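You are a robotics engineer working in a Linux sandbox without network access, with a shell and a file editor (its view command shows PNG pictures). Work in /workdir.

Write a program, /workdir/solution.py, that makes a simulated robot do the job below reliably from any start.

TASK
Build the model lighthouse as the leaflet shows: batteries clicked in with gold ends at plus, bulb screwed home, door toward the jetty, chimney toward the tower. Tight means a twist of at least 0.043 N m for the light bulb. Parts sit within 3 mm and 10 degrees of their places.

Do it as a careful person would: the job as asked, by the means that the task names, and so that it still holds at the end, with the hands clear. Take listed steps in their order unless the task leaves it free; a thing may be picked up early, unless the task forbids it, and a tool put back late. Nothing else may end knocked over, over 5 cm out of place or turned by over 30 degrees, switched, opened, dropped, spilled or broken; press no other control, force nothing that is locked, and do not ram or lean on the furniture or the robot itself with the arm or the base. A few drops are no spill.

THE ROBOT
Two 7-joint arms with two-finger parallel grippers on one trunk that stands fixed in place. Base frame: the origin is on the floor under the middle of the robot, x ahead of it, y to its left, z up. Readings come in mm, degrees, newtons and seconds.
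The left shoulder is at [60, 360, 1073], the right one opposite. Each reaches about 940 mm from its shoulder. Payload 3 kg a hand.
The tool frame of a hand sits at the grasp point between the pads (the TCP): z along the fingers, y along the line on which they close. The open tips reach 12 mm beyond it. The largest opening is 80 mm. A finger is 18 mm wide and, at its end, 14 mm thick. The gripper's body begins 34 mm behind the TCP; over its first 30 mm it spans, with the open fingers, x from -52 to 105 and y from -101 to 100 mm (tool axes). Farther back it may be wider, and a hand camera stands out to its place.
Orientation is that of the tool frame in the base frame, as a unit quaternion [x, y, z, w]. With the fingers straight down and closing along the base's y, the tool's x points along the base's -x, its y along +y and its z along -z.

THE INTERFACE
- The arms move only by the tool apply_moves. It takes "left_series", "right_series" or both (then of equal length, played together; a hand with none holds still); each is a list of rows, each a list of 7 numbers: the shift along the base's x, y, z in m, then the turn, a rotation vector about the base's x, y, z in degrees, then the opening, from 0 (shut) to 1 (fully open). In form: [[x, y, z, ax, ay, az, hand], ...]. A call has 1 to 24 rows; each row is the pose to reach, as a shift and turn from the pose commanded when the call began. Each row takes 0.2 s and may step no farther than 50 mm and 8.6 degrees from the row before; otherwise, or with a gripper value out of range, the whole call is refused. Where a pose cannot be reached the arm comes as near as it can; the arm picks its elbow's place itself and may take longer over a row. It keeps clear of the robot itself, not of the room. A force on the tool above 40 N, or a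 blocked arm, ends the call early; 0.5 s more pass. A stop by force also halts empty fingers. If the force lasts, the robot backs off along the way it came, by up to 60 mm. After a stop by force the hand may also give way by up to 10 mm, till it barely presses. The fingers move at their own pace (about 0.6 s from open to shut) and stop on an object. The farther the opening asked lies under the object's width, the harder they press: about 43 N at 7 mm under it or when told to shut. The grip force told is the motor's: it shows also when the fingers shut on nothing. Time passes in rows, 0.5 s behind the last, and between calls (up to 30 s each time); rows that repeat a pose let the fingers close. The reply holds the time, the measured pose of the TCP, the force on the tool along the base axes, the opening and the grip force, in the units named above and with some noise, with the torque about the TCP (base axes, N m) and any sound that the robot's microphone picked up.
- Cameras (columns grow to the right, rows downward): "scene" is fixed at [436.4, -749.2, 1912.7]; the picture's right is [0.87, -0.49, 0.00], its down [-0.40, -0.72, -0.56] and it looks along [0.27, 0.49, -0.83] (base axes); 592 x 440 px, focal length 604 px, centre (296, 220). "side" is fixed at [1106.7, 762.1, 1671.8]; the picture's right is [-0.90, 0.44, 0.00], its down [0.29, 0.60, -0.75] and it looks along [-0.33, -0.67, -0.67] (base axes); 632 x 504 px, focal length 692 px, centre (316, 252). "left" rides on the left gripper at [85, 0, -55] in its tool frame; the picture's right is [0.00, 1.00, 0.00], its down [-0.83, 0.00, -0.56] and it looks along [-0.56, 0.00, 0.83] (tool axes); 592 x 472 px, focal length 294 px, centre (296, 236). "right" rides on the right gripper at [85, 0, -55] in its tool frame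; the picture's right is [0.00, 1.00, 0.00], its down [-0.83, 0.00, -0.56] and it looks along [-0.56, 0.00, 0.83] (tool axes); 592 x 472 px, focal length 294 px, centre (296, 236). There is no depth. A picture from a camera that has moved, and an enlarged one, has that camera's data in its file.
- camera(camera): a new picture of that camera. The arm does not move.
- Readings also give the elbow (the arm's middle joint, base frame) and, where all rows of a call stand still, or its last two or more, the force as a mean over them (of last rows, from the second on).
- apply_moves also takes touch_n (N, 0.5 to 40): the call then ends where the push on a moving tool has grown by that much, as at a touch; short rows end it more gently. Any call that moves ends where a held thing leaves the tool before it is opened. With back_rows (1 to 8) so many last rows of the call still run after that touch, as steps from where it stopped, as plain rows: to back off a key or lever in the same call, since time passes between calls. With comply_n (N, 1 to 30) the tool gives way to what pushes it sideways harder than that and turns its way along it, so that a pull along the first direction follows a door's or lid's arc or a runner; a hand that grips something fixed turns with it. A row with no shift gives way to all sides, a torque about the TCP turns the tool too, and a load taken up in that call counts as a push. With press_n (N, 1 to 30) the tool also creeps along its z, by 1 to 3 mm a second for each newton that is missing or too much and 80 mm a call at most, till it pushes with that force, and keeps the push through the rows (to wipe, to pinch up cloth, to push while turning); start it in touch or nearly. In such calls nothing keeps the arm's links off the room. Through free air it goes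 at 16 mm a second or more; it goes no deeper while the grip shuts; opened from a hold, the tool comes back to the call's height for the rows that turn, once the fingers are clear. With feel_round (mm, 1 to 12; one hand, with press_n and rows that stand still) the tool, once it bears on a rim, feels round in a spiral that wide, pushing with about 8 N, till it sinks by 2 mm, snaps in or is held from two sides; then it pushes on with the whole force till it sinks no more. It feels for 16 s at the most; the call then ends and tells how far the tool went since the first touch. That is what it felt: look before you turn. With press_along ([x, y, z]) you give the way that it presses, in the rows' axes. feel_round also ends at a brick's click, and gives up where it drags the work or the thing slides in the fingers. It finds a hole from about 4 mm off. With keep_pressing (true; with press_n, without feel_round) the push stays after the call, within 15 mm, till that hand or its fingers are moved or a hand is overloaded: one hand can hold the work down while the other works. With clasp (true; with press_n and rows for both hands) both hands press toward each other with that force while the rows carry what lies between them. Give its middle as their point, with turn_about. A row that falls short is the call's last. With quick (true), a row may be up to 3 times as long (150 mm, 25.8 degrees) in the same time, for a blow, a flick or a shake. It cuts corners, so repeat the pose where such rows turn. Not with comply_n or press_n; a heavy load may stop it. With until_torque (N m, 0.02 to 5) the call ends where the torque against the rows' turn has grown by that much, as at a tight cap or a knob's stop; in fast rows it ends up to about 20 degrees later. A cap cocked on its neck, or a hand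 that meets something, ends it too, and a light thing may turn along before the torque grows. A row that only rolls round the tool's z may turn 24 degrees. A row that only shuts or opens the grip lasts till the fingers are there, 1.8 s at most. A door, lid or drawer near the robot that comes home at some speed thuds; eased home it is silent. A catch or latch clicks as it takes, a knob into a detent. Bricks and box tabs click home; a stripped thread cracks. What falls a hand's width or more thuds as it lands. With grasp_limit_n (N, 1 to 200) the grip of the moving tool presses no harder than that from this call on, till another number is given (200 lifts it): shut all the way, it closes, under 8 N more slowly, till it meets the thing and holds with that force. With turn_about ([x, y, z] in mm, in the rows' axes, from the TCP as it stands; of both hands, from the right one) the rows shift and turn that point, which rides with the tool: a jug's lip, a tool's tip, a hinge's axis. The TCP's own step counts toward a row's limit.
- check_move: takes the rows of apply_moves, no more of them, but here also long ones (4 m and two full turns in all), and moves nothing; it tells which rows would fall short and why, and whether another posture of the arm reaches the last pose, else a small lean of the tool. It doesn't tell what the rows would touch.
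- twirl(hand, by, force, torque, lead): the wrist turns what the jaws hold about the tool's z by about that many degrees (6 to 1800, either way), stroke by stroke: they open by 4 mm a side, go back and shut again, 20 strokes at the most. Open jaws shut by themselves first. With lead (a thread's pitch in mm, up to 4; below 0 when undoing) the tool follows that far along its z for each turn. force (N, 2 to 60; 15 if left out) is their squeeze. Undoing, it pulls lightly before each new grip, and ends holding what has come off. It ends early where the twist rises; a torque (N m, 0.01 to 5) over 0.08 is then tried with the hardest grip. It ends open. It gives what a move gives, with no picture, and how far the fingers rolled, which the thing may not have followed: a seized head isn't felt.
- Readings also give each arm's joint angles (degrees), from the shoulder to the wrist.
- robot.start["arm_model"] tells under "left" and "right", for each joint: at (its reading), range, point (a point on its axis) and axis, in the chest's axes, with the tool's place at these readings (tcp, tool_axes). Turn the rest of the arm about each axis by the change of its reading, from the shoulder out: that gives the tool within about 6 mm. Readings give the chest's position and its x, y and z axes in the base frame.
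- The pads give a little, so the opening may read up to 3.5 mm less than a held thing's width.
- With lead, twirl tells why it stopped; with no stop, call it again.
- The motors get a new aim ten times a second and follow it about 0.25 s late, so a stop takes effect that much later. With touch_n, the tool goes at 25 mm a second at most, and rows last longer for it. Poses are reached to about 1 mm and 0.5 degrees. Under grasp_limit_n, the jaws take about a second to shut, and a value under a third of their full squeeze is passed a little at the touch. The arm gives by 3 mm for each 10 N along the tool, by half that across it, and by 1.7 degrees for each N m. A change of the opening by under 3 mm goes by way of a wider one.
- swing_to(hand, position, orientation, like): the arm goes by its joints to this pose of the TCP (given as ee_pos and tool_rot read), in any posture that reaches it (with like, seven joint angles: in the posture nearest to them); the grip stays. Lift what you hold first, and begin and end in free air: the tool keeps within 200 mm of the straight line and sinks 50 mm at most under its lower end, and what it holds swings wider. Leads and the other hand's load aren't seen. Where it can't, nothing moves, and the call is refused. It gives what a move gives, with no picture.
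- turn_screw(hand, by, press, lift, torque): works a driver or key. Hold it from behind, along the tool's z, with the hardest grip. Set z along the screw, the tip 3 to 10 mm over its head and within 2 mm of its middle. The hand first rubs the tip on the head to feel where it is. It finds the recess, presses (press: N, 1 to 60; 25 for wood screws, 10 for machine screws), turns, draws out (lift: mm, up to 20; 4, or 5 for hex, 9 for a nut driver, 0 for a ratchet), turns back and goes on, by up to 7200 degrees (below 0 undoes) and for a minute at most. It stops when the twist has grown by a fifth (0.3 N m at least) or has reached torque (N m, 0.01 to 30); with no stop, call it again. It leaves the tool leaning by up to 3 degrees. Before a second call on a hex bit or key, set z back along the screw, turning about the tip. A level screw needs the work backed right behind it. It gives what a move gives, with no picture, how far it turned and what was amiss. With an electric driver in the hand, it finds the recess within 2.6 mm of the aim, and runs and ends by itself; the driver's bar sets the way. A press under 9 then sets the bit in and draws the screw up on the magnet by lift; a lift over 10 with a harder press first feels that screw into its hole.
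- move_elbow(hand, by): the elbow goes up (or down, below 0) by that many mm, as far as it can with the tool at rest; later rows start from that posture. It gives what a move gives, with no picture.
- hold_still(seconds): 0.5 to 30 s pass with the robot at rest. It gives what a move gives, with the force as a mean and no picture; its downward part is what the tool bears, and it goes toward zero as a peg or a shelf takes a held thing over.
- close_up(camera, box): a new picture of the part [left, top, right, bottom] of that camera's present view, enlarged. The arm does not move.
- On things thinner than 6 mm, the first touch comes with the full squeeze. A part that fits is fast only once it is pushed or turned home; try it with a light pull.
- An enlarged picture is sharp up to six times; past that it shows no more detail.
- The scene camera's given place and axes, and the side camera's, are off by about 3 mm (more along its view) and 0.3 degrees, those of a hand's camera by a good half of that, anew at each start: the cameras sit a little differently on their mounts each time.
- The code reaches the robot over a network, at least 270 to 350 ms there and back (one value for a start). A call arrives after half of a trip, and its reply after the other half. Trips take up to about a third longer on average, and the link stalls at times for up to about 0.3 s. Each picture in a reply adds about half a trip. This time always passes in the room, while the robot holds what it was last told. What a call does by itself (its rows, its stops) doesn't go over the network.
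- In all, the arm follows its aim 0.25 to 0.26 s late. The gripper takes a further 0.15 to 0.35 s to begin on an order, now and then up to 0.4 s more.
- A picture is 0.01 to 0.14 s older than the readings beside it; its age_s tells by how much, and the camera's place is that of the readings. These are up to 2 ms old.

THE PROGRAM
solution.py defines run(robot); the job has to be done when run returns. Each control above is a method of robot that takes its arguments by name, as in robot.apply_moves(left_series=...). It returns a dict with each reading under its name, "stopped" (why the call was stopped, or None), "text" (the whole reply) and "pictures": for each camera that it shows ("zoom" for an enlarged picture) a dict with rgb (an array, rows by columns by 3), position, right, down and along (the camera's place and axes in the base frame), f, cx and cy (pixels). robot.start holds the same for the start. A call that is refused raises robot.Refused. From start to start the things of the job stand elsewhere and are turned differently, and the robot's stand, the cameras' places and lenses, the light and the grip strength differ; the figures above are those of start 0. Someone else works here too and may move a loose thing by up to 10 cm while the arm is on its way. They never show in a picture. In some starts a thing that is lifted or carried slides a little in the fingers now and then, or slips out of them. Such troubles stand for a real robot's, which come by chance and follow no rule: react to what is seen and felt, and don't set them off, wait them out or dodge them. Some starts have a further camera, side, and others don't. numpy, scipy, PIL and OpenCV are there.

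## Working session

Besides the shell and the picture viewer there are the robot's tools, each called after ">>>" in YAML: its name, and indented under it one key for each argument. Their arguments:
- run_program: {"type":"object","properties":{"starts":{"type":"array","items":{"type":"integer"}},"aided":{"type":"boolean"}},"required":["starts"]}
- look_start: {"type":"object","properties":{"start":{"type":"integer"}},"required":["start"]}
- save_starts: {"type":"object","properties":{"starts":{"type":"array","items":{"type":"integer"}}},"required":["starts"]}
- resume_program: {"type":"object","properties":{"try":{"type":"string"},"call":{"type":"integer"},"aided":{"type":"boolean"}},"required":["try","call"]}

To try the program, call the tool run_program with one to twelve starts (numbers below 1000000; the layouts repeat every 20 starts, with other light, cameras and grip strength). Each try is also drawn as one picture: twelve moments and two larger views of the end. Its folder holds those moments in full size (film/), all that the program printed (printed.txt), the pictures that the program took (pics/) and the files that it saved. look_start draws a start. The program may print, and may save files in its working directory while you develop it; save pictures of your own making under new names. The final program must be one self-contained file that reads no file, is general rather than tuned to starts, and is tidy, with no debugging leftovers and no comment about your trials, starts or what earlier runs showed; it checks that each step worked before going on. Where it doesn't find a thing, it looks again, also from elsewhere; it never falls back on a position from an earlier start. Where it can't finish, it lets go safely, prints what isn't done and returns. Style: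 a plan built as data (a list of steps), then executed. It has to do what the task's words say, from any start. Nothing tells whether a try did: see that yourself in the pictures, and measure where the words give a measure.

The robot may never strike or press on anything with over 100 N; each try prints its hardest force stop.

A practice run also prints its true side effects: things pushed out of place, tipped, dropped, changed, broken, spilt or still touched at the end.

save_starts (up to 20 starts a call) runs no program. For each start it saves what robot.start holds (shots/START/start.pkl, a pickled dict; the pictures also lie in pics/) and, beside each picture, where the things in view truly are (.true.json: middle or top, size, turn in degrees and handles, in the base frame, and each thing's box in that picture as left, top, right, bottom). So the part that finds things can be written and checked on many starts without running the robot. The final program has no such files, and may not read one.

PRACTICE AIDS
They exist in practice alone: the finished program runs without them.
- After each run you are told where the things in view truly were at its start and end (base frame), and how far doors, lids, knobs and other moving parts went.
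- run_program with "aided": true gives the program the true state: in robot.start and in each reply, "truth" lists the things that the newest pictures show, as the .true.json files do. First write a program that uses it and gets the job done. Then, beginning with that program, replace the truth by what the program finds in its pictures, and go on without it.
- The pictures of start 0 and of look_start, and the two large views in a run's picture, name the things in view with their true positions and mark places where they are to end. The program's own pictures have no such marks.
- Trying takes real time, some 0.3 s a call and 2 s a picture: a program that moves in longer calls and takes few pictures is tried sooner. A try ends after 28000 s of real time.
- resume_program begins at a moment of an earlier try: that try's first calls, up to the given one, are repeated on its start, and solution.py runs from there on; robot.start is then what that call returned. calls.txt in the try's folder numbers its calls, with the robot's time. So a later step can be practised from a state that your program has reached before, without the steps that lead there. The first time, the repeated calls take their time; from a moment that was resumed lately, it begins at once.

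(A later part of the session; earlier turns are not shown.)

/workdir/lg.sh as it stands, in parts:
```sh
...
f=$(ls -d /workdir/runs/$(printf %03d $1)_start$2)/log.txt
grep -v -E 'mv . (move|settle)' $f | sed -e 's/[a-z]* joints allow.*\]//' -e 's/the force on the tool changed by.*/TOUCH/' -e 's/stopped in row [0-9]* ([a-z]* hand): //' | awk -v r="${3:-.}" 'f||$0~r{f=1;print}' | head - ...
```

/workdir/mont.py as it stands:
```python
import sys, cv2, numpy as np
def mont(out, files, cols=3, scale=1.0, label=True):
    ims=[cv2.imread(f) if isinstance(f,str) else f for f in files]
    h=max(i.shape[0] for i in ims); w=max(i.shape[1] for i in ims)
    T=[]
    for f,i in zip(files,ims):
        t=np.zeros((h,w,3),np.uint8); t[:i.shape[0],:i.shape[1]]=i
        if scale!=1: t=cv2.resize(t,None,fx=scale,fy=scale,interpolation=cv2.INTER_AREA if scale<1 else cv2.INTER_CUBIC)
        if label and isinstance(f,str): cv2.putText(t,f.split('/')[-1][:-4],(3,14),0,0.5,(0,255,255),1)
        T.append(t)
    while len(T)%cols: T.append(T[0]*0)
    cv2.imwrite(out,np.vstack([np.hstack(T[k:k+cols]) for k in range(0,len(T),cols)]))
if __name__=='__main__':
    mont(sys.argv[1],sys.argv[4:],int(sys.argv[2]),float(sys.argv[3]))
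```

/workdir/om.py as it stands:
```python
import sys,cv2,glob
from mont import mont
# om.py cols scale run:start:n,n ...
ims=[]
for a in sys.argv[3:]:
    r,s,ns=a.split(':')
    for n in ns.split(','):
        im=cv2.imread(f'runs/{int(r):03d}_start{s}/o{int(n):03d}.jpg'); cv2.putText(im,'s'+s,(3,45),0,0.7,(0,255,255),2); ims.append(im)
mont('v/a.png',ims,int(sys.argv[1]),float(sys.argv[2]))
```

```bash
cd /workdir; c(){ sed -e 's/F \[[^]]*\] //' -e 's/J \[[^]]*\]//' -e 's/the force on the tool changed.*/TOUCH/' -e 's/stopped in row [0-9]* ([a-z]* hand): //' | cut -c1-150; }; grep -v -E 'mv . (move|settle)' runs/026_start18/log.txt | awk '$1+0>=1255 && $1+0<=1560' | grep -E 'gallery|mv' | grep -v -E 'identify gallery q0.[0-6]|check_hold gallery q0.[0-5]|lift|untwist' | c | head -64
```

```text
1268/585   LOC 685 grip gallery q0.86 c1.00 [850.1   8.1 747.8] d [ 0.1  0.2 -0. ] [0. 0. 0.] 0.1s
1276/590     mv l grip<_c [ 859.6   30.8  771.2 -210.1    0.1   32.6] w 18.1  TOUCH
1276/591   LOC 686 grip gallery q0.86 c1.00 [850.3   8.2 747.8] d [0.2 0.1 0. ] [ 0.  0. -0.] 0.1s
1280/592     mv l set_opening<grip<_c [ 860.    30.7  771.5 -209.8    0.4   32.8] w 5.6 
1287/594   TRUE gallery [768.0, 126.0, 770.0] -3.0 13
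1287/594   LOC 693 check_hold gallery q0.60 c1.00 [768.2 123.9 758.7] d [ 1.3 -0.1 -8.9] [-0.   0.2 -0. ] 0.1s
1287/594 PRINT gallery, attempt 1: it doesn't sit in the fingers as it was taken
1291/595     mv l holds<free_hands<build<run [ 747.9  136.7  791.3 -109.8    0.2   32.5] w 4.0 
1302/597     mv l set_down<free_hands [ 863.9   27.3  784.7 -209.9    0.3   35.9] w 4.1 
1303/598     mv l set_opening<let_go<set_down [ 863.2   27.8  784.8 -209.9    0.3   35.4] w 13.2 
1306/600   TRUE gallery [849.0, 10.0, 755.0] -103.0 0
1306/600   LOC 701 set_down gallery q0.82 c0.96 [849.5  10.2 747.8] d [-0.6  2.1 -0. ] [ 0.  0. -0.] 0.2s
1308/601 PLAN gallery left 6 cost 18.3 rise 0.0 [ 858.5   32.3  771.2 -210.    -0.    33. ] [ 747.3  137.2  771.2 -110.     0.    33. ] relay
1312/603   LOC 702 grip gallery q0.87 c1.00 [849.3  10.2 747.8] d [-0.2  0.  -0. ] [ 0.  0. -0.] 0.1s
1319/607     mv l grip<_c [ 858.3   32.6  771.  -210.     0.3   32.8] w 18.2 
1319/608   LOC 703 grip gallery q0.87 c1.00 [849.4  10.1 747.8] d [ 0.1 -0.1 -0. ] [ 0.  0. -0.] 0.2s
1323/609     mv l set_opening<grip<_c [ 858.5   32.4  771.1 -209.8    0.3   32.7] w 5.1 
1330/611   TRUE gallery [770.0, 131.0, 772.0] -9.0 5
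1330/611   LOC 704 check_hold gallery q0.71 c1.00 [770.7 131.3 763.1] d [ 0.8 -0.1 -3.8] [-0.1  0.7  0. ] 0.1s
1333/612     mv l set_down<bring [ 747.7  138.3  773.6 -110.     0.3   32.1] w 5.0 
1335/613     mv l set_opening<let_go<set_down [ 747.6  138.4  772.5 -110.     0.2   32.1] w 13.0 
1337/615   TRUE gallery [770.0, 132.0, 755.0] -8.0 0
1337/615   LOC 705 set_down gallery q0.79 c0.91 [769.9 132.3 747.8] d [-0.8  0.2 -0. ] [-0.  0.  0.] 0.1s
1337/615 PLAN gallery left 54 cost 2.1 rise 0.0 [ 769.1  130.2  765.3 -110.    -0.    22. ] [ 757.8  -67.8  909.3 -190.     0.    22. ] seat
1340/617   LOC 706 grip gallery q0.80 c1.00 [770.1 132.5 747.8] d [ 0.2  0.1 -0. ] [ 0. -0. -0.] 0.2s
1344/619     mv l grip<_c [ 769.3  129.9  764.2 -110.1    0.2   22.4] w 69.9 
1344/620   LOC 707 grip gallery q0.84 c1.00 [770.3 132.6 747.8] d [ 0.2  0.1 -0. ] [ 0. -0. -0.] 0.2s
1347/621     mv l set_opening<grip<_c [ 769.3  129.9  764.3 -110.1    0.2   22.4] w 52.4 
1354/622     mv l _insert<bring<try_step [ 716.6   84.6  811.7 -145.3   -0.2   22.1] w 52.4 
1356/623     mv l _insert<bring<try_step [ 690.7   47.   812.  -167.5    0.3   22.7] w 63.5 
1360/624     mv l set_opening<_insert<bring [ 690.7   47.1  812.  -167.3    0.3   22.7] w 0.0 
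1360/624 DROPPED gallery [693.4  47.7 795.5]
1360/624 PRINT gallery, attempt 2: dropped on purpose
1361/625     mv l holds<free_hands<build<run [ 690.7   47.   812.  -167.3    0.3   22.7] w 0.0 
1364/626     mv l set_opening<free_hands<build [ 690.7   47.   812.  -167.3    0.3   22.7] w 12.7 
1369/629   TRUE gallery [692.0, 62.0, 759.0] -54.0 7
1369/629   LOC 708 find_again gallery q0.30 c0.51 [759.6 -68.2 895.4] d [-0.5  0.   0.6] [-0.1 -0.3  0. ] 0.2s
1369/629   LOC 709 find_again gallery q0.31 c0.54 [769.4 -73.6 889.7] d [ 9.5 -5.5 -5.1] [ 0.9  0.8 -0. ] 0.2s
1382/638   LOC 716 identify gallery q0.86 c1.00 [692.3  61.5 750.5] d [-0.   0.6  2.7] [-6.6  0.2 -0. ] 0.2s
1382/638   LOC 718 identify gallery q0.93 c1.00 [692.2  63.6 764.9] d [-0.1 -1.   2.2] [-6.6  0.1 -0. ] 0.2s
1382/638   LOC 720 identify gallery q0.87 c1.00 [692.2  61.8 750.1] d [-0.1 -1.1  2.3] [-6.5  0.2 -0. ] 0.2s
1382/638 PLAN gallery left 54 cost 39.8 rise 0.0 [693.3  65.8 766.9  60.7  -3.2 -18.2] [ 763.6  117.1  775.4 -135.     0.    54. ] relay
1410/642   LOC 723 grip gallery q0.95 c1.00 [692.6  63.8 764.9] d [0.4 0.2 0. ] [0. 0. 0.] 0.2s
1414/644     mv l grip<_c [693.9  66.5 767.   60.6  -3.6 -18.3] w 61.5 
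1414/645   LOC 724 grip gallery q0.74 c1.00 [692.9  64.9 764.9] d [0.3 1.1 0. ] [ 0. -0. -0.] 0.1s
1417/646     mv l set_opening<grip<_c [693.9  66.5 767.   60.6  -3.6 -18.3] w 53.2 
1428/649   TRUE gallery [770.0, 124.0, 796.0] 129.0 78
1428/649   LOC 725 check_hold gallery q0.87 c1.00 [764.8 118.8 797.8] d [ 0.7 -0.   1. ] [ 0.2  0.5 -0.7] 0.2s
1431/650     mv l set_down<bring [ 763.6  117.1  773.8 -134.8   -0.4   53.7] w 53.2  TOUCH
1433/651     mv l set_opening<let_go<set_down [ 763.7  117.2  773.9 -134.8   -0.4   53.7] w 61.4 
1435/653   TRUE gallery [772.0, 114.0, 774.0] 134.0 90
1435/653   LOC 726 set_down gallery q0.87 c1.00 [766.3 109.  774.8] d [ 1.  -9.9 -0. ] [ 0.  -0.  -1.1] 0.1s
1435/653 PLAN gallery left 54 cost 15.1 rise 0.0 [ 776.9  120.6  780.4 -137.7   10.2  -17.8] [ 754.6  -70.2  907.4 -160.    -0.    72. ] seat
1445/655   LOC 727 grip gallery q0.51 c1.00 [768.2 109.2 774.8] d [ 1.7  0.4 -0. ] [-0.   0.   2.1] 0.2s
1445/655   LOC 728 grip gallery q0.69 c1.00 [766.1 108.2 773.2] d [-0.2 -0.8 -1.5] [0.5 0.3 0.2] 0.2s
1458/662     mv l grip<_c [ 776.2  120.   778.7 -137.6    9.6  -17.6] w 61.4 
1458/663   LOC 729 grip gallery q0.54 c1.00 [765.9 107.8 773.2] d [-0.2 -0.3  0. ] [-0.  -0.   0.4] 0.1s
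1458/663   LOC 730 grip gallery q0.65 c1.00 [766.1 108.1 773.6] d [ 0.1 -0.1  0.3] [ 0.5  0.3 -0.1] 0.2s
1458/663 PRINT gallery, attempt 3: it isn't where it should be
1464/666   LOC 731 find_again gallery q0.26 c0.50 [759.6 -68.4 895.4] d [-0.4 -0.2  0.6] [ 0.  -0.2 -0. ] 0.2s
1464/666   LOC 732 find_again gallery q0.33 c0.60 [769.4 -73.  889.3] d [ 9.4 -4.9 -5.4] [ 0.6 -0.1  0. ] 0.2s
1495/679   LOC 750 identify gallery q0.73 c1.00 [765.9 108.2 774. ] d [ 2.9 -4.8 -0.8] [-0.4 -0.1  6.1] 0.1s
1495/679   LOC 752 identify gallery q0.74 c1.00 [766.  108.  773.4] d [-1.  -1.  -1.4] [-0.2  0.1 -3.3] 0.1s
1495/679   LOC 753 identify gallery q0.74 c1.00 [766.  108.  773.3] d [ 0.  -0.5 -1.5] [-0.3  0.   0. ] 0.1s
```

```bash
cd /workdir; c(){ sed -e 's/F \[[^]]*\] //' -e 's/J \[[^]]*\]//' -e 's/the force on the tool changed.*/TOUCH/' -e 's/stopped in row [0-9]* ([a-z]* hand): //' | cut -c1-150; }; for s in 18 16; do grep -v -E 'mv . (move|settle)' runs/026_start$s/log.txt | awk '$1+0>=1159 && $1+0<=1225' | grep -E 'narrowest' | grep -v -E 'identify narrowest drum q0.[0-7]|lift|untwist' | c | head -12; done; grep -v -E 'mv . (move|settle)' runs/026_start16/log.txt | awk '$1+0>=1374 && $1+0<=1440' | grep -E 'gallery' | grep -v -E 'identify gallery q0.[0-6]' | c | head -10; python3 om.py 3 0.6 26:18:716,718,706,543,242,542
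```

```text
1159/533 DROPPED narrowest drum [684.2  12.8 793.6]
1159/533 PRINT narrowest drum, attempt 1: dropped on purpose
1168/538   TRUE narrowest tower drum [681.0, 54.0, 763.0] 171.0 9
1168/538   LOC 660 find_again narrowest drum q0.56 c0.40 [760.7 -68.2 870.1] d [ 0.6 -0.  -0.7] [-0.  -0.6  0. ] 0.2s
1168/538   LOC 661 find_again narrowest drum q0.91 c0.40 [766.6 -69.3 865.5] d [ 7.  -1.2 -5.3] [ 0.3  1.9 -0. ] 0.2s
1168/538 PLAN narrowest drum right 36.3 cost 0.8 rise 0.0 [766.6 -69.2 889.6 160.    0.4   6.1] [759.4 -67.5 891.9 130.    0.    8. ] seat
1184/543   LOC 662 grip narrowest drum q0.56 c0.40 [769.8 -71.5 865.5] d [ 3.2 -2.2 -0. ] [-0. -0. -0.] 0.2s
1184/543   LOC 663 grip narrowest drum q0.77 c0.40 [768.7 -71.3 862.7] d [ 2.3 -2.1 -2.8] [ 0.6  1.2 -0. ] 0.2s
1190/547   LOC 664 grip narrowest drum q0.38 c0.40 [774.4 -72.5 862.7] d [ 5.7 -1.2 -0. ] [-0.  0.  0.] 0.2s
1190/547   LOC 665 grip narrowest drum q0.69 c0.40 [769.4 -72.  856.7] d [ 1.2 -0.9 -6. ] [1.  2.6 0. ] 0.2s
1190/547 PRINT narrowest drum, attempt 2: it has shifted
1196/556   LOC 673 identify narrowest drum q0.99 c1.00 [681.8  53.3 749.8] d [ 1.4 -2.5  1.9] [-6.7 -5.5 -0. ] 0.2s
1159/561 DROPPED narrowest drum [683.4   0.8 795. ]
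1159/561 PRINT narrowest drum, attempt 1: dropped on purpose
1167/566   TRUE narrowest tower drum [678.0, 30.0, 763.0] 172.0 9
1167/566   LOC 229 find_again narrowest drum q0.60 c0.40 [760.2 -68.9 870.1] d [ 0.4 -0.3 -0.9] [-0.1 -0.2 -0. ] 0.2s
1167/566   LOC 230 find_again narrowest drum q0.89 c0.40 [766.1 -69.9 865.7] d [ 6.7 -1.4 -5.3] [ 0.3  1.9 -0. ] 0.2s
1167/566 PLAN narrowest drum right 36.3 cost 0.8 rise 0.0 [766.1 -69.8 889.9 159.9   0.4   6.1] [759.2 -67.9 892.2 129.9   0.    8. ] seat
1182/571   LOC 231 grip narrowest drum q0.58 c0.40 [769.7 -72.7 865.7] d [ 3.6 -2.7 -0. ] [-0.  0. -0.] 0.2s
1182/571   LOC 232 grip narrowest drum q0.78 c0.40 [768.6 -72.3 862.9] d [ 2.7 -2.5 -2.8] [ 0.8  1.2 -0. ] 0.2s
1192/577   LOC 233 grip narrowest drum q0.46 c0.40 [773.  -74.  862.9] d [ 4.4 -1.7 -0. ] [ 0.  0. -0.] 0.2s
1192/577   LOC 234 grip narrowest drum q0.69 c0.40 [769.8 -72.4 858. ] d [ 1.8 -0.2 -5. ] [0.5 2.8 0. ] 0.2s
1192/577 PRINT narrowest drum, attempt 2: it has shifted
1198/586   LOC 242 identify narrowest drum q0.97 c1.00 [679.7  30.7 750.1] d [-0.1  0.1  2. ] [ 5.7 -6.2 -0. ] 0.2s
1374/655 DROPPED gallery [688.8  11.  813.8]
1374/655 PRINT gallery, attempt 2: dropped on purpose
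1382/660   TRUE gallery [669.0, 28.0, 758.0] -94.0 6
1382/660   LOC 276 find_again gallery q0.29 c0.48 [759.7 -68.9 895.2] d [-0.1 -0.4  0.2] [ 0.1 -0.2  0. ] 0.2s
1382/660   LOC 277 find_again gallery q0.31 c0.51 [760.1 -68.9 895. ] d [ 0.1 -0.5  0. ] [ 0.6 -1.7 -0. ] 0.2s
1395/669   LOC 284 identify gallery q0.88 c1.00 [669.5  28.1 750.3] d [ 1.4 -0.6  2.3] [-0.  -5.9  0. ] 0.2s
1395/669   LOC 286 identify gallery q0.95 c1.00 [667.9  28.2 765. ] d [ 1.4 -0.5  2.1] [-0. -6.  0.] 0.2s
1395/669   LOC 288 identify gallery q0.88 c1.00 [669.5  28.1 750.3] d [ 1.4 -0.6  2.3] [-0.  -5.9  0. ] 0.2s
1395/669 PLAN gallery left 54 cost 38.5 rise 0.0 [ 665.4   28.2  767.  -180.     0.   -18. ] [ 763.   116.6  775.7 -135.1    0.    54. ] relay
1424/673   LOC 291 grip gallery q0.74 c1.00 [667.9  28.6 765. ] d [-0.   0.4  0. ] [0. 0. 0.] 0.2s
```

View /workdir/v/a.png

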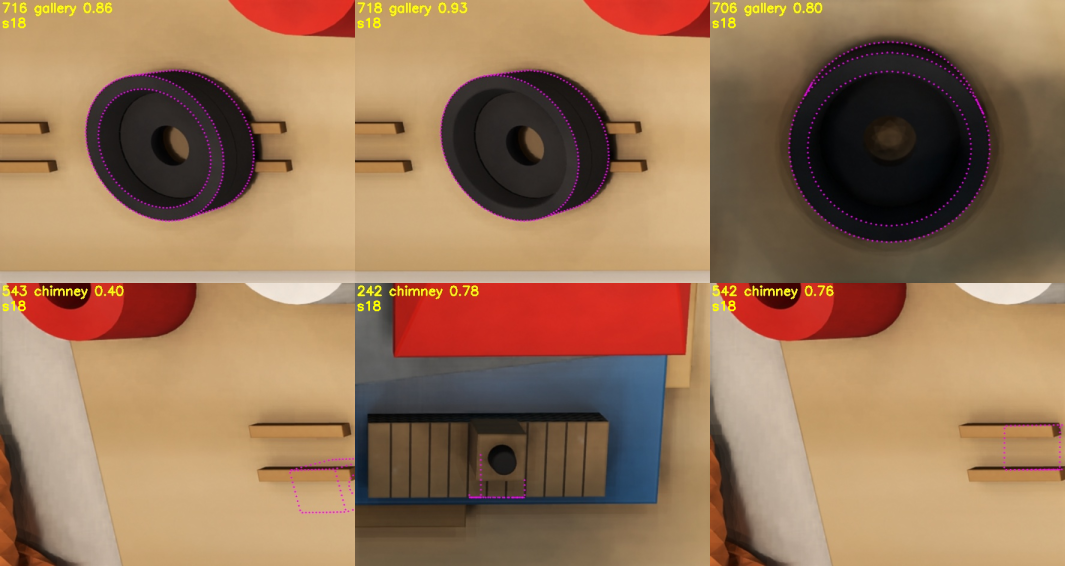

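```bash
cd /workdir; cat build.sh; wc -l src/*.py dev/*.py; cat src/1_geometry.py
```

```text
#!/bin/bash
cd /workdir; cat src/[1-9]_*.py > solution.py
for f in "$@"; do cat dev/$f.py >> solution.py; done
python3 -c "import solution" && wc -l solution.py
   149 src/1_geometry.py
   205 src/2_kit.py
   213 src/3_sight.py
   182 src/4_arm.py
   353 src/5_planner.py
   466 src/6_builder.py
    92 dev/base.py
    44 dev/c1.py
     1 dev/dA.py
    21 dev/drop.py
    21 dev/e1.py
    26 dev/e2.py
    16 dev/e3.py
    35 dev/e4.py
    29 dev/e5.py
    27 dev/e6.py
    26 dev/e7.py
    11 dev/e8.py
    61 dev/hook.py
    36 dev/m1.py
    16 dev/m2.py
    35 dev/m3.py
    42 dev/m4.py
     8 dev/m5.py
    29 dev/mc.py
    15 dev/p1.py
    33 dev/p2.py
     7 dev/p3.py
    16 dev/r1.py
    15 dev/slips.py
     7 dev/stop7.py
     6 dev/sub.py
    39 dev/t0.py
    12 dev/t1.py
    14 dev/t10.py
    11 dev/t2.py
    10 dev/t3.py
    12 dev/t4.py
    17 dev/t5.py
    24 dev/t6.py
    15 dev/t7.py
    16 dev/t8.py
    11 dev/t9.py
    97 dev/vis0.py
  2521 total
"""Builds the model lighthouse of the leaflet.

The parts are found in the hand cameras' pictures by fitting edge models of them. PLAN lists
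the leaflet's steps; for each, a grasp is planned, the part is fetched and set in its seat,
and the result is checked. Lengths are in mm, angles in degrees, poses are 4x4 matrices.
"""
import itertools
from collections import Counter
from contextlib import suppress
from dataclasses import dataclass, field, replace
from functools import cache, partial

import cv2
import numpy as np
from numpy.linalg import inv, norm
from scipy.ndimage import maximum_filter1d
from scipy.sparse.csgraph import dijkstra
from scipy.spatial import ConvexHull, KDTree
from scipy.spatial.transform import Rotation

UP = np.array([0.0, 0.0, 1.0])


class Trouble(Exception):
    """Something did not go as meant; the message says what was seen or felt."""


# ---------------------------------------------------------------- geometry

def frame(at=(0, 0, 0), turn=(0, 0, 0)):
    """The pose at a point, turned by a rotation vector."""
    pose = np.eye(4)
    pose[:3, :3] = Rotation.from_rotvec(turn, degrees=True).as_matrix()
    pose[:3, 3] = at
    return pose


def spin(angle):
    return frame(turn=(0, 0, angle))


@cache
def spins(count):
    return np.array([spin(360 * k / count) for k in range(count)])


def raised(pose, height):
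    return frame((0, 0, height)) @ pose


def apply(pose, points):
    return np.asarray(points) @ pose[:3, :3].T + pose[:3, 3]


def turn_between(start, end):
    return Rotation.from_matrix(end[:3, :3] @ start[:3, :3].T).as_rotvec(degrees=True)


def tilt_of(pose):
    return np.degrees(np.arccos(np.clip(pose[2, 2], -1, 1)))


def unit(vectors):
    return vectors / (norm(vectors, axis=-1, keepdims=True) + 1e-9)


def dot(a, b):
    return (a * b).sum(-1)


def heading(vector):
    return np.degrees(np.arctan2(vector[1], vector[0]))


def wrap(angle):
    return (angle + 180) % 360 - 180


def rect(length, width, z, x=0, y=0):
    corners = ((-1, -1), (1, -1), (1, 1), (-1, 1))
    return [(x + i * length / 2, y + j * width / 2, z) for i, j in corners]


def ring(diameter, z, x=0, y=0, sides=32):
    angles = np.arange(sides) * 2 * np.pi / sides
    return [(x + diameter / 2 * np.cos(a), y + diameter / 2 * np.sin(a), z) for a in angles]


def block(length, width, bottom, top, x=0, y=0):
    return rect(length, width, bottom, x, y) + rect(length, width, top, x, y)


def lathe(*profile, x=0, y=0, sides=32):
    """A round solid through rings given as (diameter, height)."""
    return [point for diameter, z in profile for point in ring(diameter, z, x, y, sides)]


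class Shape:
    """Convex solids, and outlines marked on them as (corners, normal of the face)."""

    def __init__(self, solids, marks=(), see_through=False, spacing=1.5):
        self.faces, edges = [], []
        for corners in map(np.array, solids):
            hull = ConvexHull(corners)
            if not see_through:
                self.faces.append(np.unique(hull.equations.round(5), axis=0))
            for i, (triangle, neighbours) in enumerate(zip(hull.simplices, hull.neighbors)):
                for k, j in enumerate(neighbours):
                    n, m = hull.equations[[i, j], :3]
                    if i < j and n @ m < 0.9999:
                        edges.append((*corners[np.delete(triangle, k)], n, m, n @ m < 0.68))
        for outline, normal in marks:
            path = np.array(outline + outline[:len(outline) > 2], float)
            edges += [(a, b, normal, normal, True) for a, b in zip(path, path[1:])]
        samples = []
        for a, b, n, m, sharp in edges:
            count = max(1, round(norm(b - a) / spacing))
            samples += [np.r_[a + (b - a) * (i + 0.5) / count, (b - a) / norm(b - a), n, m, sharp]
                        for i in range(count)]
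        self.samples = np.array(samples)
        points = self.samples[:, :3]
        self.cloud = points[np.unique((points / 4).round(), axis=0, return_index=True)[1]]
        self.low, self.high = points.min(0), points.max(0)
        self.middle = (self.low + self.high) / 2
        self.radius = norm(points - self.middle, axis=1).max()

    def hides(self, eye, points):
        """Which of the points lie behind or within the solids, seen from the eye."""
        hidden = np.zeros(len(points), bool)
        for faces in self.faces:
            at_point = points @ faces[:, :3].T + faces[:, 3] + 0.05
            at_eye = faces[:, :3] @ eye + faces[:, 3] + 0.05
            with np.errstate(divide="ignore", invalid="ignore"):
                crossing = at_point / (at_point - at_eye)
            enters = np.where(at_point > 0, np.where(at_eye > 0, 2, crossing), 0).max(1)
            leaves = np.where((at_eye > 0) & (at_point <= 0), crossing, 1).min(1)
            hidden |= enters < leaves
        return hidden

    def edges(self, eye):
        """Points on the edges and silhouettes visible from the eye, and their directions."""
        rows = self.samples
        to_eye = eye - rows[:, :3]
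        one, other = (to_eye * rows[:, 6:9]).sum(1) > 0, (to_eye * rows[:, 9:12]).sum(1) > 0
        rows = rows[(one != other) | (one & other & (rows[:, 12] > 0))]
        rows = rows[~self.hides(eye, rows[:, :3])]
        return rows[:, :3], rows[:, 3:6]
```

```bash
cd /workdir; cat src/2_*.py src/3_*.py
```

```text
# ---------------------------------------------------------------- the kit

# Ranges of hue (degrees), saturation, and brightness against the picture's median.
COLOURS = {
    "red": ((-15, 12), (0.55, 1), (0.1, 9)),
    "gold": ((30, 55), (0.6, 1), (0.3, 9)),
    "wood": ((20, 55), (0.15, 0.7), (0.25, 9)),
    "green": ((110, 172), (0.3, 1), (0.05, 9)),
    "blue": ((195, 250), (0.28, 1), (0.05, 9)),
    "white": ((-15, 345), (0, 0.3), (0.55, 9)),
    "grey": ((-15, 345), (0, 0.3), (0.2, 9)),
    "black": ((-15, 345), (0, 1), (0, 0.55)),
}

UPRIGHT, OVERTURNED, ON_ITS_SIDE = (0, 0, 0), (0, 180, 0), (0, 90, 0)


@dataclass(frozen=True)
class Grip:
    """A way to hold an upright part, in the part's frame."""
    width: float
    low: float          # height of the fingers' lowest corner
    across: float = 90  # direction in which the fingers close
    aside: float = 0    # shift from the part's middle in that direction
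    gap: float = 16     # how much wider the fingers come down
    lean: float = 33    # how far the hand may lean
    cost: float = 0
    risk: float = 0     # the further cost of relying on it all the way to the seat

    def fits(self, opening):
        return -3.5 < opening - self.width < 1.5


@dataclass(frozen=True, eq=False)
class Kind:
    """A kind of part. Its frame sits in the middle of its underside."""
    name: str
    shape: Shape
    paint: list                 # (colour, points on its surface)
    grips: list = ()
    lies: tuple = (UPRIGHT,)    # the turns in which it can lie on the bare board
    symmetry: int = 0           # in how many turns about z it looks the same; 0 if it is round
    squeeze: float = 15
    stand: Shape = None         # what it lies in when it is laid out
    berths: tuple = ()          # where along that stand's x it can be laid down

    def ready(self):
        """Its pose over the board when it is laid out."""
        return frame((0, 0, -self.stand.low[2] if self.stand else 0))

    def lying(self, turn):
        """Its pose when, turned like that, it touches a level surface around the origin."""
        x, y, _ = apply(turn, self.shape.middle)
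        return frame((-x, -y, -apply(turn, self.shape.cloud)[:, 2].min())) @ turn

    def attitudes(self):
        return [self.lying(frame(turn=turn)) for turn in self.lies]

    def alike(self, pose):
        """In how many turns about the vertical it looks as in that pose; 0 for all."""
        return self.symmetry if abs(pose[2, 2]) > 0.99 else 1

    def turns(self, pose):
        """The poses that can't be told from that one."""
        return pose @ spins(self.symmetry or 36)

    def colours_from(self, eye):
        """The painted points that are in plain sight from an eye given in the part's frame."""
        eyes = eye + 0.08 * norm(eye) * np.array([(1, 0, 0), (-1, 0, 0), (0, 1, 0), (0, -1, 0)])
        for colour, points in self.paint:
            points = np.array(points, float)
            hidden = np.any([self.shape.hides(e, points + 3 * (e - points) / norm(e))
                             for e in eyes], axis=0)
            if not hidden.all():
                yield colour, points[~hidden]


def dots(diameter, z, x=0, y=0):
    return ring(diameter, z, x, y, sides=8)


def along_x(points, height):
    """Lays what was turned about z along x, with its axis at that height."""
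    return [(z, x, y + height) for x, y, z in points]


def drum(name, size, colour):
    top = size - 4.8
    shape = Shape([lathe((size, 0), (top, 24))], [(ring(15.2, 24), UP), (ring(15.2, 0), -UP)])
    paint = [(colour, dots(top - 7, 24) + dots(23, 24) + dots(size - 2.4, 12) + dots(30, 0))]
    return Kind(name, shape, paint, [Grip(size - 2.5, 11)], (UPRIGHT, (0, 95.7, 0), OVERTURNED))


def cross(x, y, z):
    arm = [(4.5, 1.2, 0), (1.2, 1.2, 0), (1.2, 4.5, 0)]
    return [tuple(p) for k in range(4) for p in apply(frame((x, y, z), (0, 0, 90 * k)), arm)]


def wall_mark(left, right, bottom, top):
    corners = ((left, bottom), (right, bottom), (right, top), (left, top))
    return [(x, -28, z) for x, z in corners], (0, -1, 0)


POST, HOLDER, BAYS = (-52, 20), (42, 20), (8, 32)
ROCK_TOP = [(75.5, -16), (-9.5, -25.6), (-68, -19.9), (-85.5, 1.3), (-87, 33), (-68, 57),
            (16.8, 60.9), (81.4, 53.6), (85.3, 10)]

ISLAND = Kind(
    "island",
    Shape([block(183.7, 135.9, 0, 9.3),
           [(x * k, (y - 19.6) * j + 19.6, z) for x, y in ROCK_TOP
            for k, j, z in ((1, 1, 24), (1.031, 1.049, 9))],
           block(60, 45, 24, 27.3, *HOLDER),
           *([(HOLDER[0] + end * x, y, z) for y in (-2, 42)
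              for x, z in ((26, 27.3), (30, 27.3), (30, 39), (28, 39))] for end in (-1, 1)),
           *(block(8, 3, 27.3, 34.3, HOLDER[0], y + side) for y in BAYS for side in (-8.8, 8.8)),
           *(lathe((5, 9), (5, 16), (2, 20), x=x, y=-49, sides=12) for x in (10, 60)),
           lathe((14, 24), (14, 151.5), (12, 154), x=POST[0], y=POST[1])],
          [(ring(10.6, 154, *POST), UP),
           *((cross(HOLDER[0] + 18, y, 27.3), UP) for y in BAYS),
           *((rect(9, 2.4, 27.3, HOLDER[0] - 18, y), UP) for y in BAYS)]),
    [("blue", [(x, y, 9) for x in (-80, -45, -10, 35, 80) for y in (-58, -40)]),
     ("grey", rect(50, 40, 24, -30, 18) + rect(20, 60, 24, -10, 18))],
    symmetry=1)

BATTERY = Kind(
    "battery",
    Shape([along_x(lathe((13.2, -24.6), (14.2, -24), (14.2, 23.5), (13.2, 24.1)), 7.1),
           along_x(lathe((5, 22), (5, 25.2), sides=12), 7.1)],
          [(along_x(ring(14.2, 9, sides=24) * 2, 7.1)[k:k + 2],
            along_x(ring(2, 0, sides=24), 0)[k]) for k in range(24)]),
    [("blue", rect(20, 7, 13.3, -7) + rect(7, 7, 13.3, -7)), ("gold", rect(6, 6, 13.6, 16.5))],
    [Grip(14.2, 1.5, gap=14, lean=15), Grip(14.2, 3.8, gap=14, lean=8, cost=7, risk=20),
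     Grip(49.8, 4.5, across=0, aside=0.3, gap=14, risk=np.inf)],
    symmetry=1, stand=Shape([block(30, 19, -0.4, 2.4)]), berths=(-29, 29))

JETTY = Kind(
    "jetty",
    Shape([block(74, 24, 0, 13)]),
    [("wood", block(55, 14, 0, 13) + block(18, 14, 0, 13))],
    [Grip(74, 3, across=0), Grip(24, 3, cost=3)], (UPRIGHT, (90, 0, 0), OVERTURNED), symmetry=2)

COTTAGE = Kind(
    "cottage",
    Shape([block(70, 4.2, 0, 32, y=-25.9), block(70, 4.2, 0, 32, y=25.9),
           block(4, 56, 0, 32, x=-33), block(4, 56, 0, 32, x=33)],
          [wall_mark(14, 26, 1, 24), wall_mark(-9, 3, 15.5, 24), wall_mark(-27, -15, 15.5, 24)]),
    [("white", block(66, 52, 0, 32) + block(22, 52, 0, 32) + block(66, 18, 0, 32)),
     ("green", [(x, -28, z) for x in (18, 22) for z in (9, 12, 15)]),
     ("grey", [(x, 28, z) for x in (-18, -22) for z in (9, 12, 15)])],
    [Grip(56, 14), Grip(70, 14, across=0, cost=3),
     *(Grip(4.2, 19, across, aside, cost=5, risk=10)
       for across, aside in ((90, 25.9), (90, -25.9), (0, 33), (0, -33)))],
    (UPRIGHT, ON_ITS_SIDE, (0, -90, 0), (90, 0, 0), (-90, 0, 0), OVERTURNED), symmetry=1)

ROOF = Kind(
    "roof",
    Shape([block(76, 58, 6, 15) + rect(60, 16.5, 30),
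           block(5, 5, 30, 37.5, x=-18) + rect(2, 2, 40, x=-18)]),
    [("red", rect(68, 48, 18.6) + rect(20, 48, 18.6) + rect(8, 6, 30, 18)),
     ("wood", rect(1.5, 1.5, 40, -18))],
    [Grip(58, 7.5), Grip(76, 7.5, across=0, cost=5)], symmetry=1)

CHIMNEY = Kind(
    "chimney",
    Shape([block(14, 14, 0, 20), lathe((8, 20), (7, 26), sides=20)]),
    [("black", rect(2.5, 2.5, 26) + dots(7.5, 23)),
     ("wood", rect(10.5, 10.5, 20) + ring(14, 10, sides=4))],
    [Grip(14, 9)], (UPRIGHT, ON_ITS_SIDE), symmetry=4, squeeze=10)

DRUMS = [drum(name, 58 - 4.8 * k, ("red", "white")[k % 2]) for k, name in enumerate(
    ("widest drum", "wide drum", "middling drum", "narrow drum", "narrowest drum"))]

GALLERY = Kind(
    "gallery",
    Shape([lathe((54, 0), (54, 15))], [(ring(44, 15), UP)]),
    [("black", dots(49, 15) + dots(36, 15) + dots(54, 7) + dots(40, 0))],
    [Grip(54, 3), Grip(6, 8.5, aside=23.7, gap=12, cost=3, risk=np.inf)],
    (UPRIGHT, ON_ITS_SIDE, OVERTURNED))

BULB = Kind(
    "bulb",
    Shape([lathe((13, 9.5), (17.8, 12), (17.9, 23.6), (14.4, 27.7), (7.5, 30.5), sides=24),
           lathe((4, 0), (9.4, 1.6), (9.4, 10), sides=16)]),
    [("white", dots(10, 29.5) + dots(17.9, 20))],
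    [Grip(18, 15, lean=0)], (ON_ITS_SIDE, (0, 70, 0)), squeeze=10,
    stand=Shape([lathe((34, -3), (34, 9))]), berths=(0,))

LANTERN = Kind(
    "lantern",
    Shape([lathe((38, 0), (38, 34))],
          [(ring(32, 34), UP), (ring(32, 0), UP), (ring(38, 0), UP)], see_through=True),
    [], [Grip(38, 15)], (UPRIGHT, ON_ITS_SIDE), squeeze=10)

DOME = Kind(
    "dome",
    Shape([lathe((43.6, 7.7), (43.6, 16.4), (6.1, 30.2)),
           lathe((6.1, 30.2), (8.1, 33.2), (3.8, 37), sides=16), lathe((28, 0), (31, 7.7))]),
    [("green", dots(32, 20.7) + dots(43.6, 12) + dots(37, 7.7)), ("gold", rect(2, 2, 37))],
    [Grip(43.6, 6.5)], (UPRIGHT, (0, 134, 0), ON_ITS_SIDE))

# In the order of the search: the faint ones last, when the others' places are ruled out.
KINDS = [DOME, *DRUMS, GALLERY, ROOF, BATTERY, BULB, CHIMNEY, COTTAGE, JETTY, LANTERN]


# ---------------------------------------------------------------- sight

FINGERTIPS_SLOPE = 0.27     # how far under a hand camera's axis the fingers come into sight


def thinned(rows, count):
    return rows[np.linspace(0, len(rows) - 1, count).astype(int)]


class View:
    """A picture and the pose of its camera. Screens are (shape, pose) that may hide things."""

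    def __init__(self, picture, pose, screens=()):
        self.pose, self.screens = pose, list(screens)
        self.f, self.centre = picture["f"], np.array([picture["cx"], picture["cy"]]) - 0.5
        self.image = cv2.GaussianBlur(picture["rgb"].astype(np.float32), (0, 0), 0.8)
        self.size = np.array(self.image.shape[1::-1])
        hue, saturation, value = cv2.split(cv2.cvtColor(self.image, cv2.COLOR_RGB2HSV))
        self.tones = (hue + 15) % 360 - 15, saturation, value / np.quantile(value, 0.6)

    def pixels(self, seen):
        """Where points given in the camera's frame appear."""
        return self.centre + self.f * seen[..., :2] / np.maximum(seen[..., 2:], 1)

    def inside(self, pixels, margin=3):
        return ((pixels > margin) & (pixels < self.size - 1 - margin)).all(-1)

    def sample(self, image, pixels):
        return cv2.remap(image, pixels.astype(np.float32), None, cv2.INTER_LINEAR)

    def index(self, pixels):
        whole = np.clip(pixels + 0.5, 0, self.size - 1).astype(int)
        return whole[..., 1], whole[..., 0]

    def mask(self, colour):
        within = [(low <= tone) & (tone <= high)
                  for tone, (low, high) in zip(self.tones, COLOURS[colour])]
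        return np.all(within, axis=0).astype(np.float32)

    def shows(self, seen):
        """Which points, given in the camera's frame, are in the picture and not screened."""
        shown = self.inside(self.pixels(seen))
        for shape, pose in self.screens:
            into = inv(pose) @ self.pose
            shown[shown] = ~shape.hides(into[:3, 3], apply(into, seen[shown]))
        return shown

    def normals(self, seen, directions):
        along = self.pixels(seen + 0.01 * directions) - self.pixels(seen)
        return along[:, ::-1] * [-1, 1] / (norm(along, axis=1, keepdims=True) + 1e-9)

    def outline(self, shape, place):
        """The visible edge points of a shape placed in the camera's frame, pixels and normals."""
        points, directions = shape.edges(inv(place)[:3, 3])
        shown = self.shows(apply(place, points))
        if shown.sum() < 12:
            raise Trouble("the thing is out of the camera's sight")
        seen, directions = apply(place, points[shown]), directions[shown] @ place[:3, :3].T
        return points[shown], self.pixels(seen), self.normals(seen, directions)

    def likely(self, shape, place, spread, count=6):
        """Sets of numbers, about within spread of zero, with which place puts a shape on edges."""
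        middle = place(0 * spread)
        points, pixels, normals = (thinned(rows, 120) for rows in self.outline(shape, middle))
        slopes = np.array([self.pixels(apply(place(0.1 * e), points)) - pixels
                           for e in np.eye(len(spread))]) / 0.1
        tries = 0.8 * spread * np.random.default_rng(0).normal(size=(5000, len(spread)))
        moved = (pixels + np.tensordot(tries, slopes, 1)).astype(np.float32)
        slack = 1.2 * self.f / apply(middle, shape.middle)[2]
        scores = self.support(self.edge_strength(slack), moved, normals)
        found = []
        for _ in range(count):
            top = scores.argmax()
            found.append(tries[top])
            scores[norm(moved[:, ::10] - moved[top, ::10], axis=2).max(1) < 1.5 * slack] = -1
        return found

    def match(self, shape, place, reach):
        """Pairs the edges of a shape, placed in the camera's frame, with edges in the picture.

        Gives the shape's points, the pixels found, the normals there, weights and mm per pixel.
        """
        points, pixels, normals = self.outline(shape, place)
        scale = apply(place, points)[:, 2] / self.f
        span = int(max(3, reach / np.median(scale))) + 1
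        steps = np.arange(-span, span + 1)
        across = pixels[:, None] + steps[:, None] * normals[:, None]
        sideways = 1.5 * normals[:, None, ::-1] * [1, -1]
        profile = sum(self.sample(self.image, across + k * sideways) for k in (-1, 0, 1)) / 3
        slope = norm(profile[:, 2:] - profile[:, :-2], axis=2)
        contrast = slope / (profile[:, 1:-1].mean(2) + 40)
        peaks = (slope[:, 1:-1] >= slope[:, 2:]) & (slope[:, 1:-1] > slope[:, :-2])
        merit = np.sqrt(contrast[:, 1:-1]) * peaks * np.exp(-(steps[2:-2] / span) ** 2)
        row, best = np.arange(len(points)), merit.argmax(1) + 1
        a, b, c = (slope[row, best + k] for k in (-1, 0, 1))
        offset = steps[best + 1] + np.clip((a - c) / np.minimum(a - 2 * b + c, -1e-6), -1, 1) / 2
        weights = np.clip(contrast[row, best] / 0.2, 0, 1) * (merit.max(1) > 0)
        return points, pixels + offset[:, None] * normals, normals, weights, scale

    def colouring(self, kind, pose):
        """How well the picture has the colours of a part in that pose, from 0 to 1."""
        place, merit = inv(self.pose) @ pose, 1
        for colour, points in kind.colours_from(inv(place)[:3, 3]):
            seen = apply(place, points)
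            pixels = self.pixels(seen[self.shows(seen)])
            if len(pixels):
                merit *= 0.4 + 0.6 * self.mask(colour)[self.index(pixels)].mean()
        return merit

    def spot(self, kind, attitude, vacant, count):
        """The likeliest poses of a part, scored: the attitude, spun and shifted to vacant places."""
        step, into = 2 + kind.shape.radius // 40, inv(self.pose)
        offsets = np.arange(-400, 400, step)
        grid = np.array(np.meshgrid(offsets, offsets, 0)).reshape(3, -1).T
        grid[:, :2] += self.pose[:2, 3]
        seen = apply(into, grid + apply(attitude, kind.shape.middle))
        shown = self.inside(self.pixels(seen)) & (seen[:, 1] < FINGERTIPS_SLOPE * seen[:, 2])
        grid, seen = grid[shown], seen[shown]
        grid = grid[vacant(grid)] if vacant else grid
        if not len(grid):
            return []
        origins = apply(into, grid).astype(np.float32)
        typical = np.median(origins, axis=0)
        strength = self.edge_strength(step * self.f / np.median(seen[:, 2]))
        above = apply(inv(attitude), 1e4 * UP)
        masks = [(self.mask(colour), apply(attitude, points))
                 for colour, points in kind.colours_from(above)]
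        points, directions = (thinned(rows, 70) for rows in kind.shape.edges(above))
        points, directions = apply(attitude, points), directions @ attitude[:3, :3].T
        alike = kind.alike(attitude)
        turns = int(1.3 * kind.shape.radius / alike) + 2 if alike else 1
        best, best_yaw = np.zeros(len(grid)), np.zeros(len(grid))
        for yaw in np.arange(turns) * 360 / turns / max(alike, 1):
            turn = (into @ spin(yaw))[:3, :3].T
            alive, score = np.arange(len(grid)), np.ones(len(grid))
            for mask, painted in masks:
                share = mask[self.index(self.pixels(origins[alive, None] + painted @ turn))].mean(1)
                alive, score = alive[share > 0.45], (score * np.sqrt(share))[share > 0.45]
            outlines = self.pixels(origins[alive, None] + points @ turn)
            score *= self.support(strength, outlines,
                                  self.normals(typical + points @ turn, directions @ turn))
            better = score > best[alive]
            best[alive[better]], best_yaw[alive[better]] = score[better], yaw
        found = []
        while len(found) < count and best.max() > 0.2:
            top = best.argmax()
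            found.append((best[top], frame(grid[top], (0, 0, best_yaw[top])) @ attitude))
            best[norm(grid - grid[top], axis=1) < 30] = 0
        return found

    def edge_strength(self, slack):
        """For eight directions of its normal, how clear an edge lies within slack pixels."""
        image = np.log(cv2.GaussianBlur(self.image, (0, 0), slack / 5) + 40)
        dx, dy = (cv2.Scharr(image, -1, *order) / 16 for order in ((1, 0), (0, 1)))
        slopes = [norm(np.cos(a) * dx + np.sin(a) * dy, axis=2) for a in np.arange(8) * np.pi / 8]
        window = np.ones((2 * int(slack / 2) + 1,) * 2)
        maps = np.array([cv2.dilate(np.maximum(slopes[k] - slopes[k - 4], 0), window)
                         for k in range(8)])
        maps = maps / (maps + 0.1)
        return maps - 0.5 * maps.mean(0)

    def support(self, strength, outlines, normals):
        """How well the picture's edges bear out each of the outlines."""
        directions = (heading(normals.T) / 22.5).round().astype(int) % 8
        return strength[(directions, *self.index(outlines))].mean(1)


def fit(sights, spread, start, reaches=(2, 1.4, 1, 0.6, 0.4)):
    """The numbers that best lay shapes on their pictures, and the share of edges that agree.

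    A sight is (view, shape, place); place turns the numbers into the shape's pose in the
    camera's frame. The numbers are expected to lie within spread of zero.
    """
    numbers, prior = start, 1 / np.square(spread)
    for reach in reaches:
        matches = [(view, place, view.match(shape, place(numbers), reach))
                   for view, shape, place in sights]

        def misses(x):
            return np.concatenate([
                ((view.pixels(apply(place(x), points)) - found) * normals).sum(1) * scale
                for view, place, (points, found, normals, _, scale) in matches])

        trust = np.concatenate([match[3] for _, _, match in matches])
        miss, change = misses(numbers), 0 * numbers
        slopes = np.array([misses(numbers + 0.01 * e) - miss for e in np.eye(len(spread))]).T / 0.01
        for tolerance in (1, 0.6, 0.4, 0.3, 0.3):
            weights = trust / (1 + ((miss + slopes @ change) / (tolerance * reach)) ** 2) ** 2
            change = -np.linalg.solve(slopes.T @ (slopes * weights[:, None]) + np.diag(prior),
                                      slopes.T @ (weights * miss) + prior * numbers)
        numbers = numbers + change
    return numbers, np.mean(np.sqrt(trust) * (abs(miss + slopes @ change) < 0.35))


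def locate(view, shape, guess, spread, axes=np.eye(4)):
    """Refines a pose by shifts and turns along those axes. Gives it and the edges' agreement."""
    pivot = axes.copy()
    pivot[:3, 3] = apply(guess, shape.middle)
    before, after = inv(view.pose) @ pivot, inv(pivot) @ guess
    spread = np.maximum(spread, 1e-3)

    def place(x):
        return before @ frame(x[:3], x[3:]) @ after

    try:
        fits = [fit([(view, shape, place)], spread, start)
                for start in (0 * spread, *view.likely(shape, place, spread))]
    except Trouble:
        return guess, 0
    numbers, agreement = max(fits, key=lambda result: result[1])
    return view.pose @ place(numbers), agreement
```

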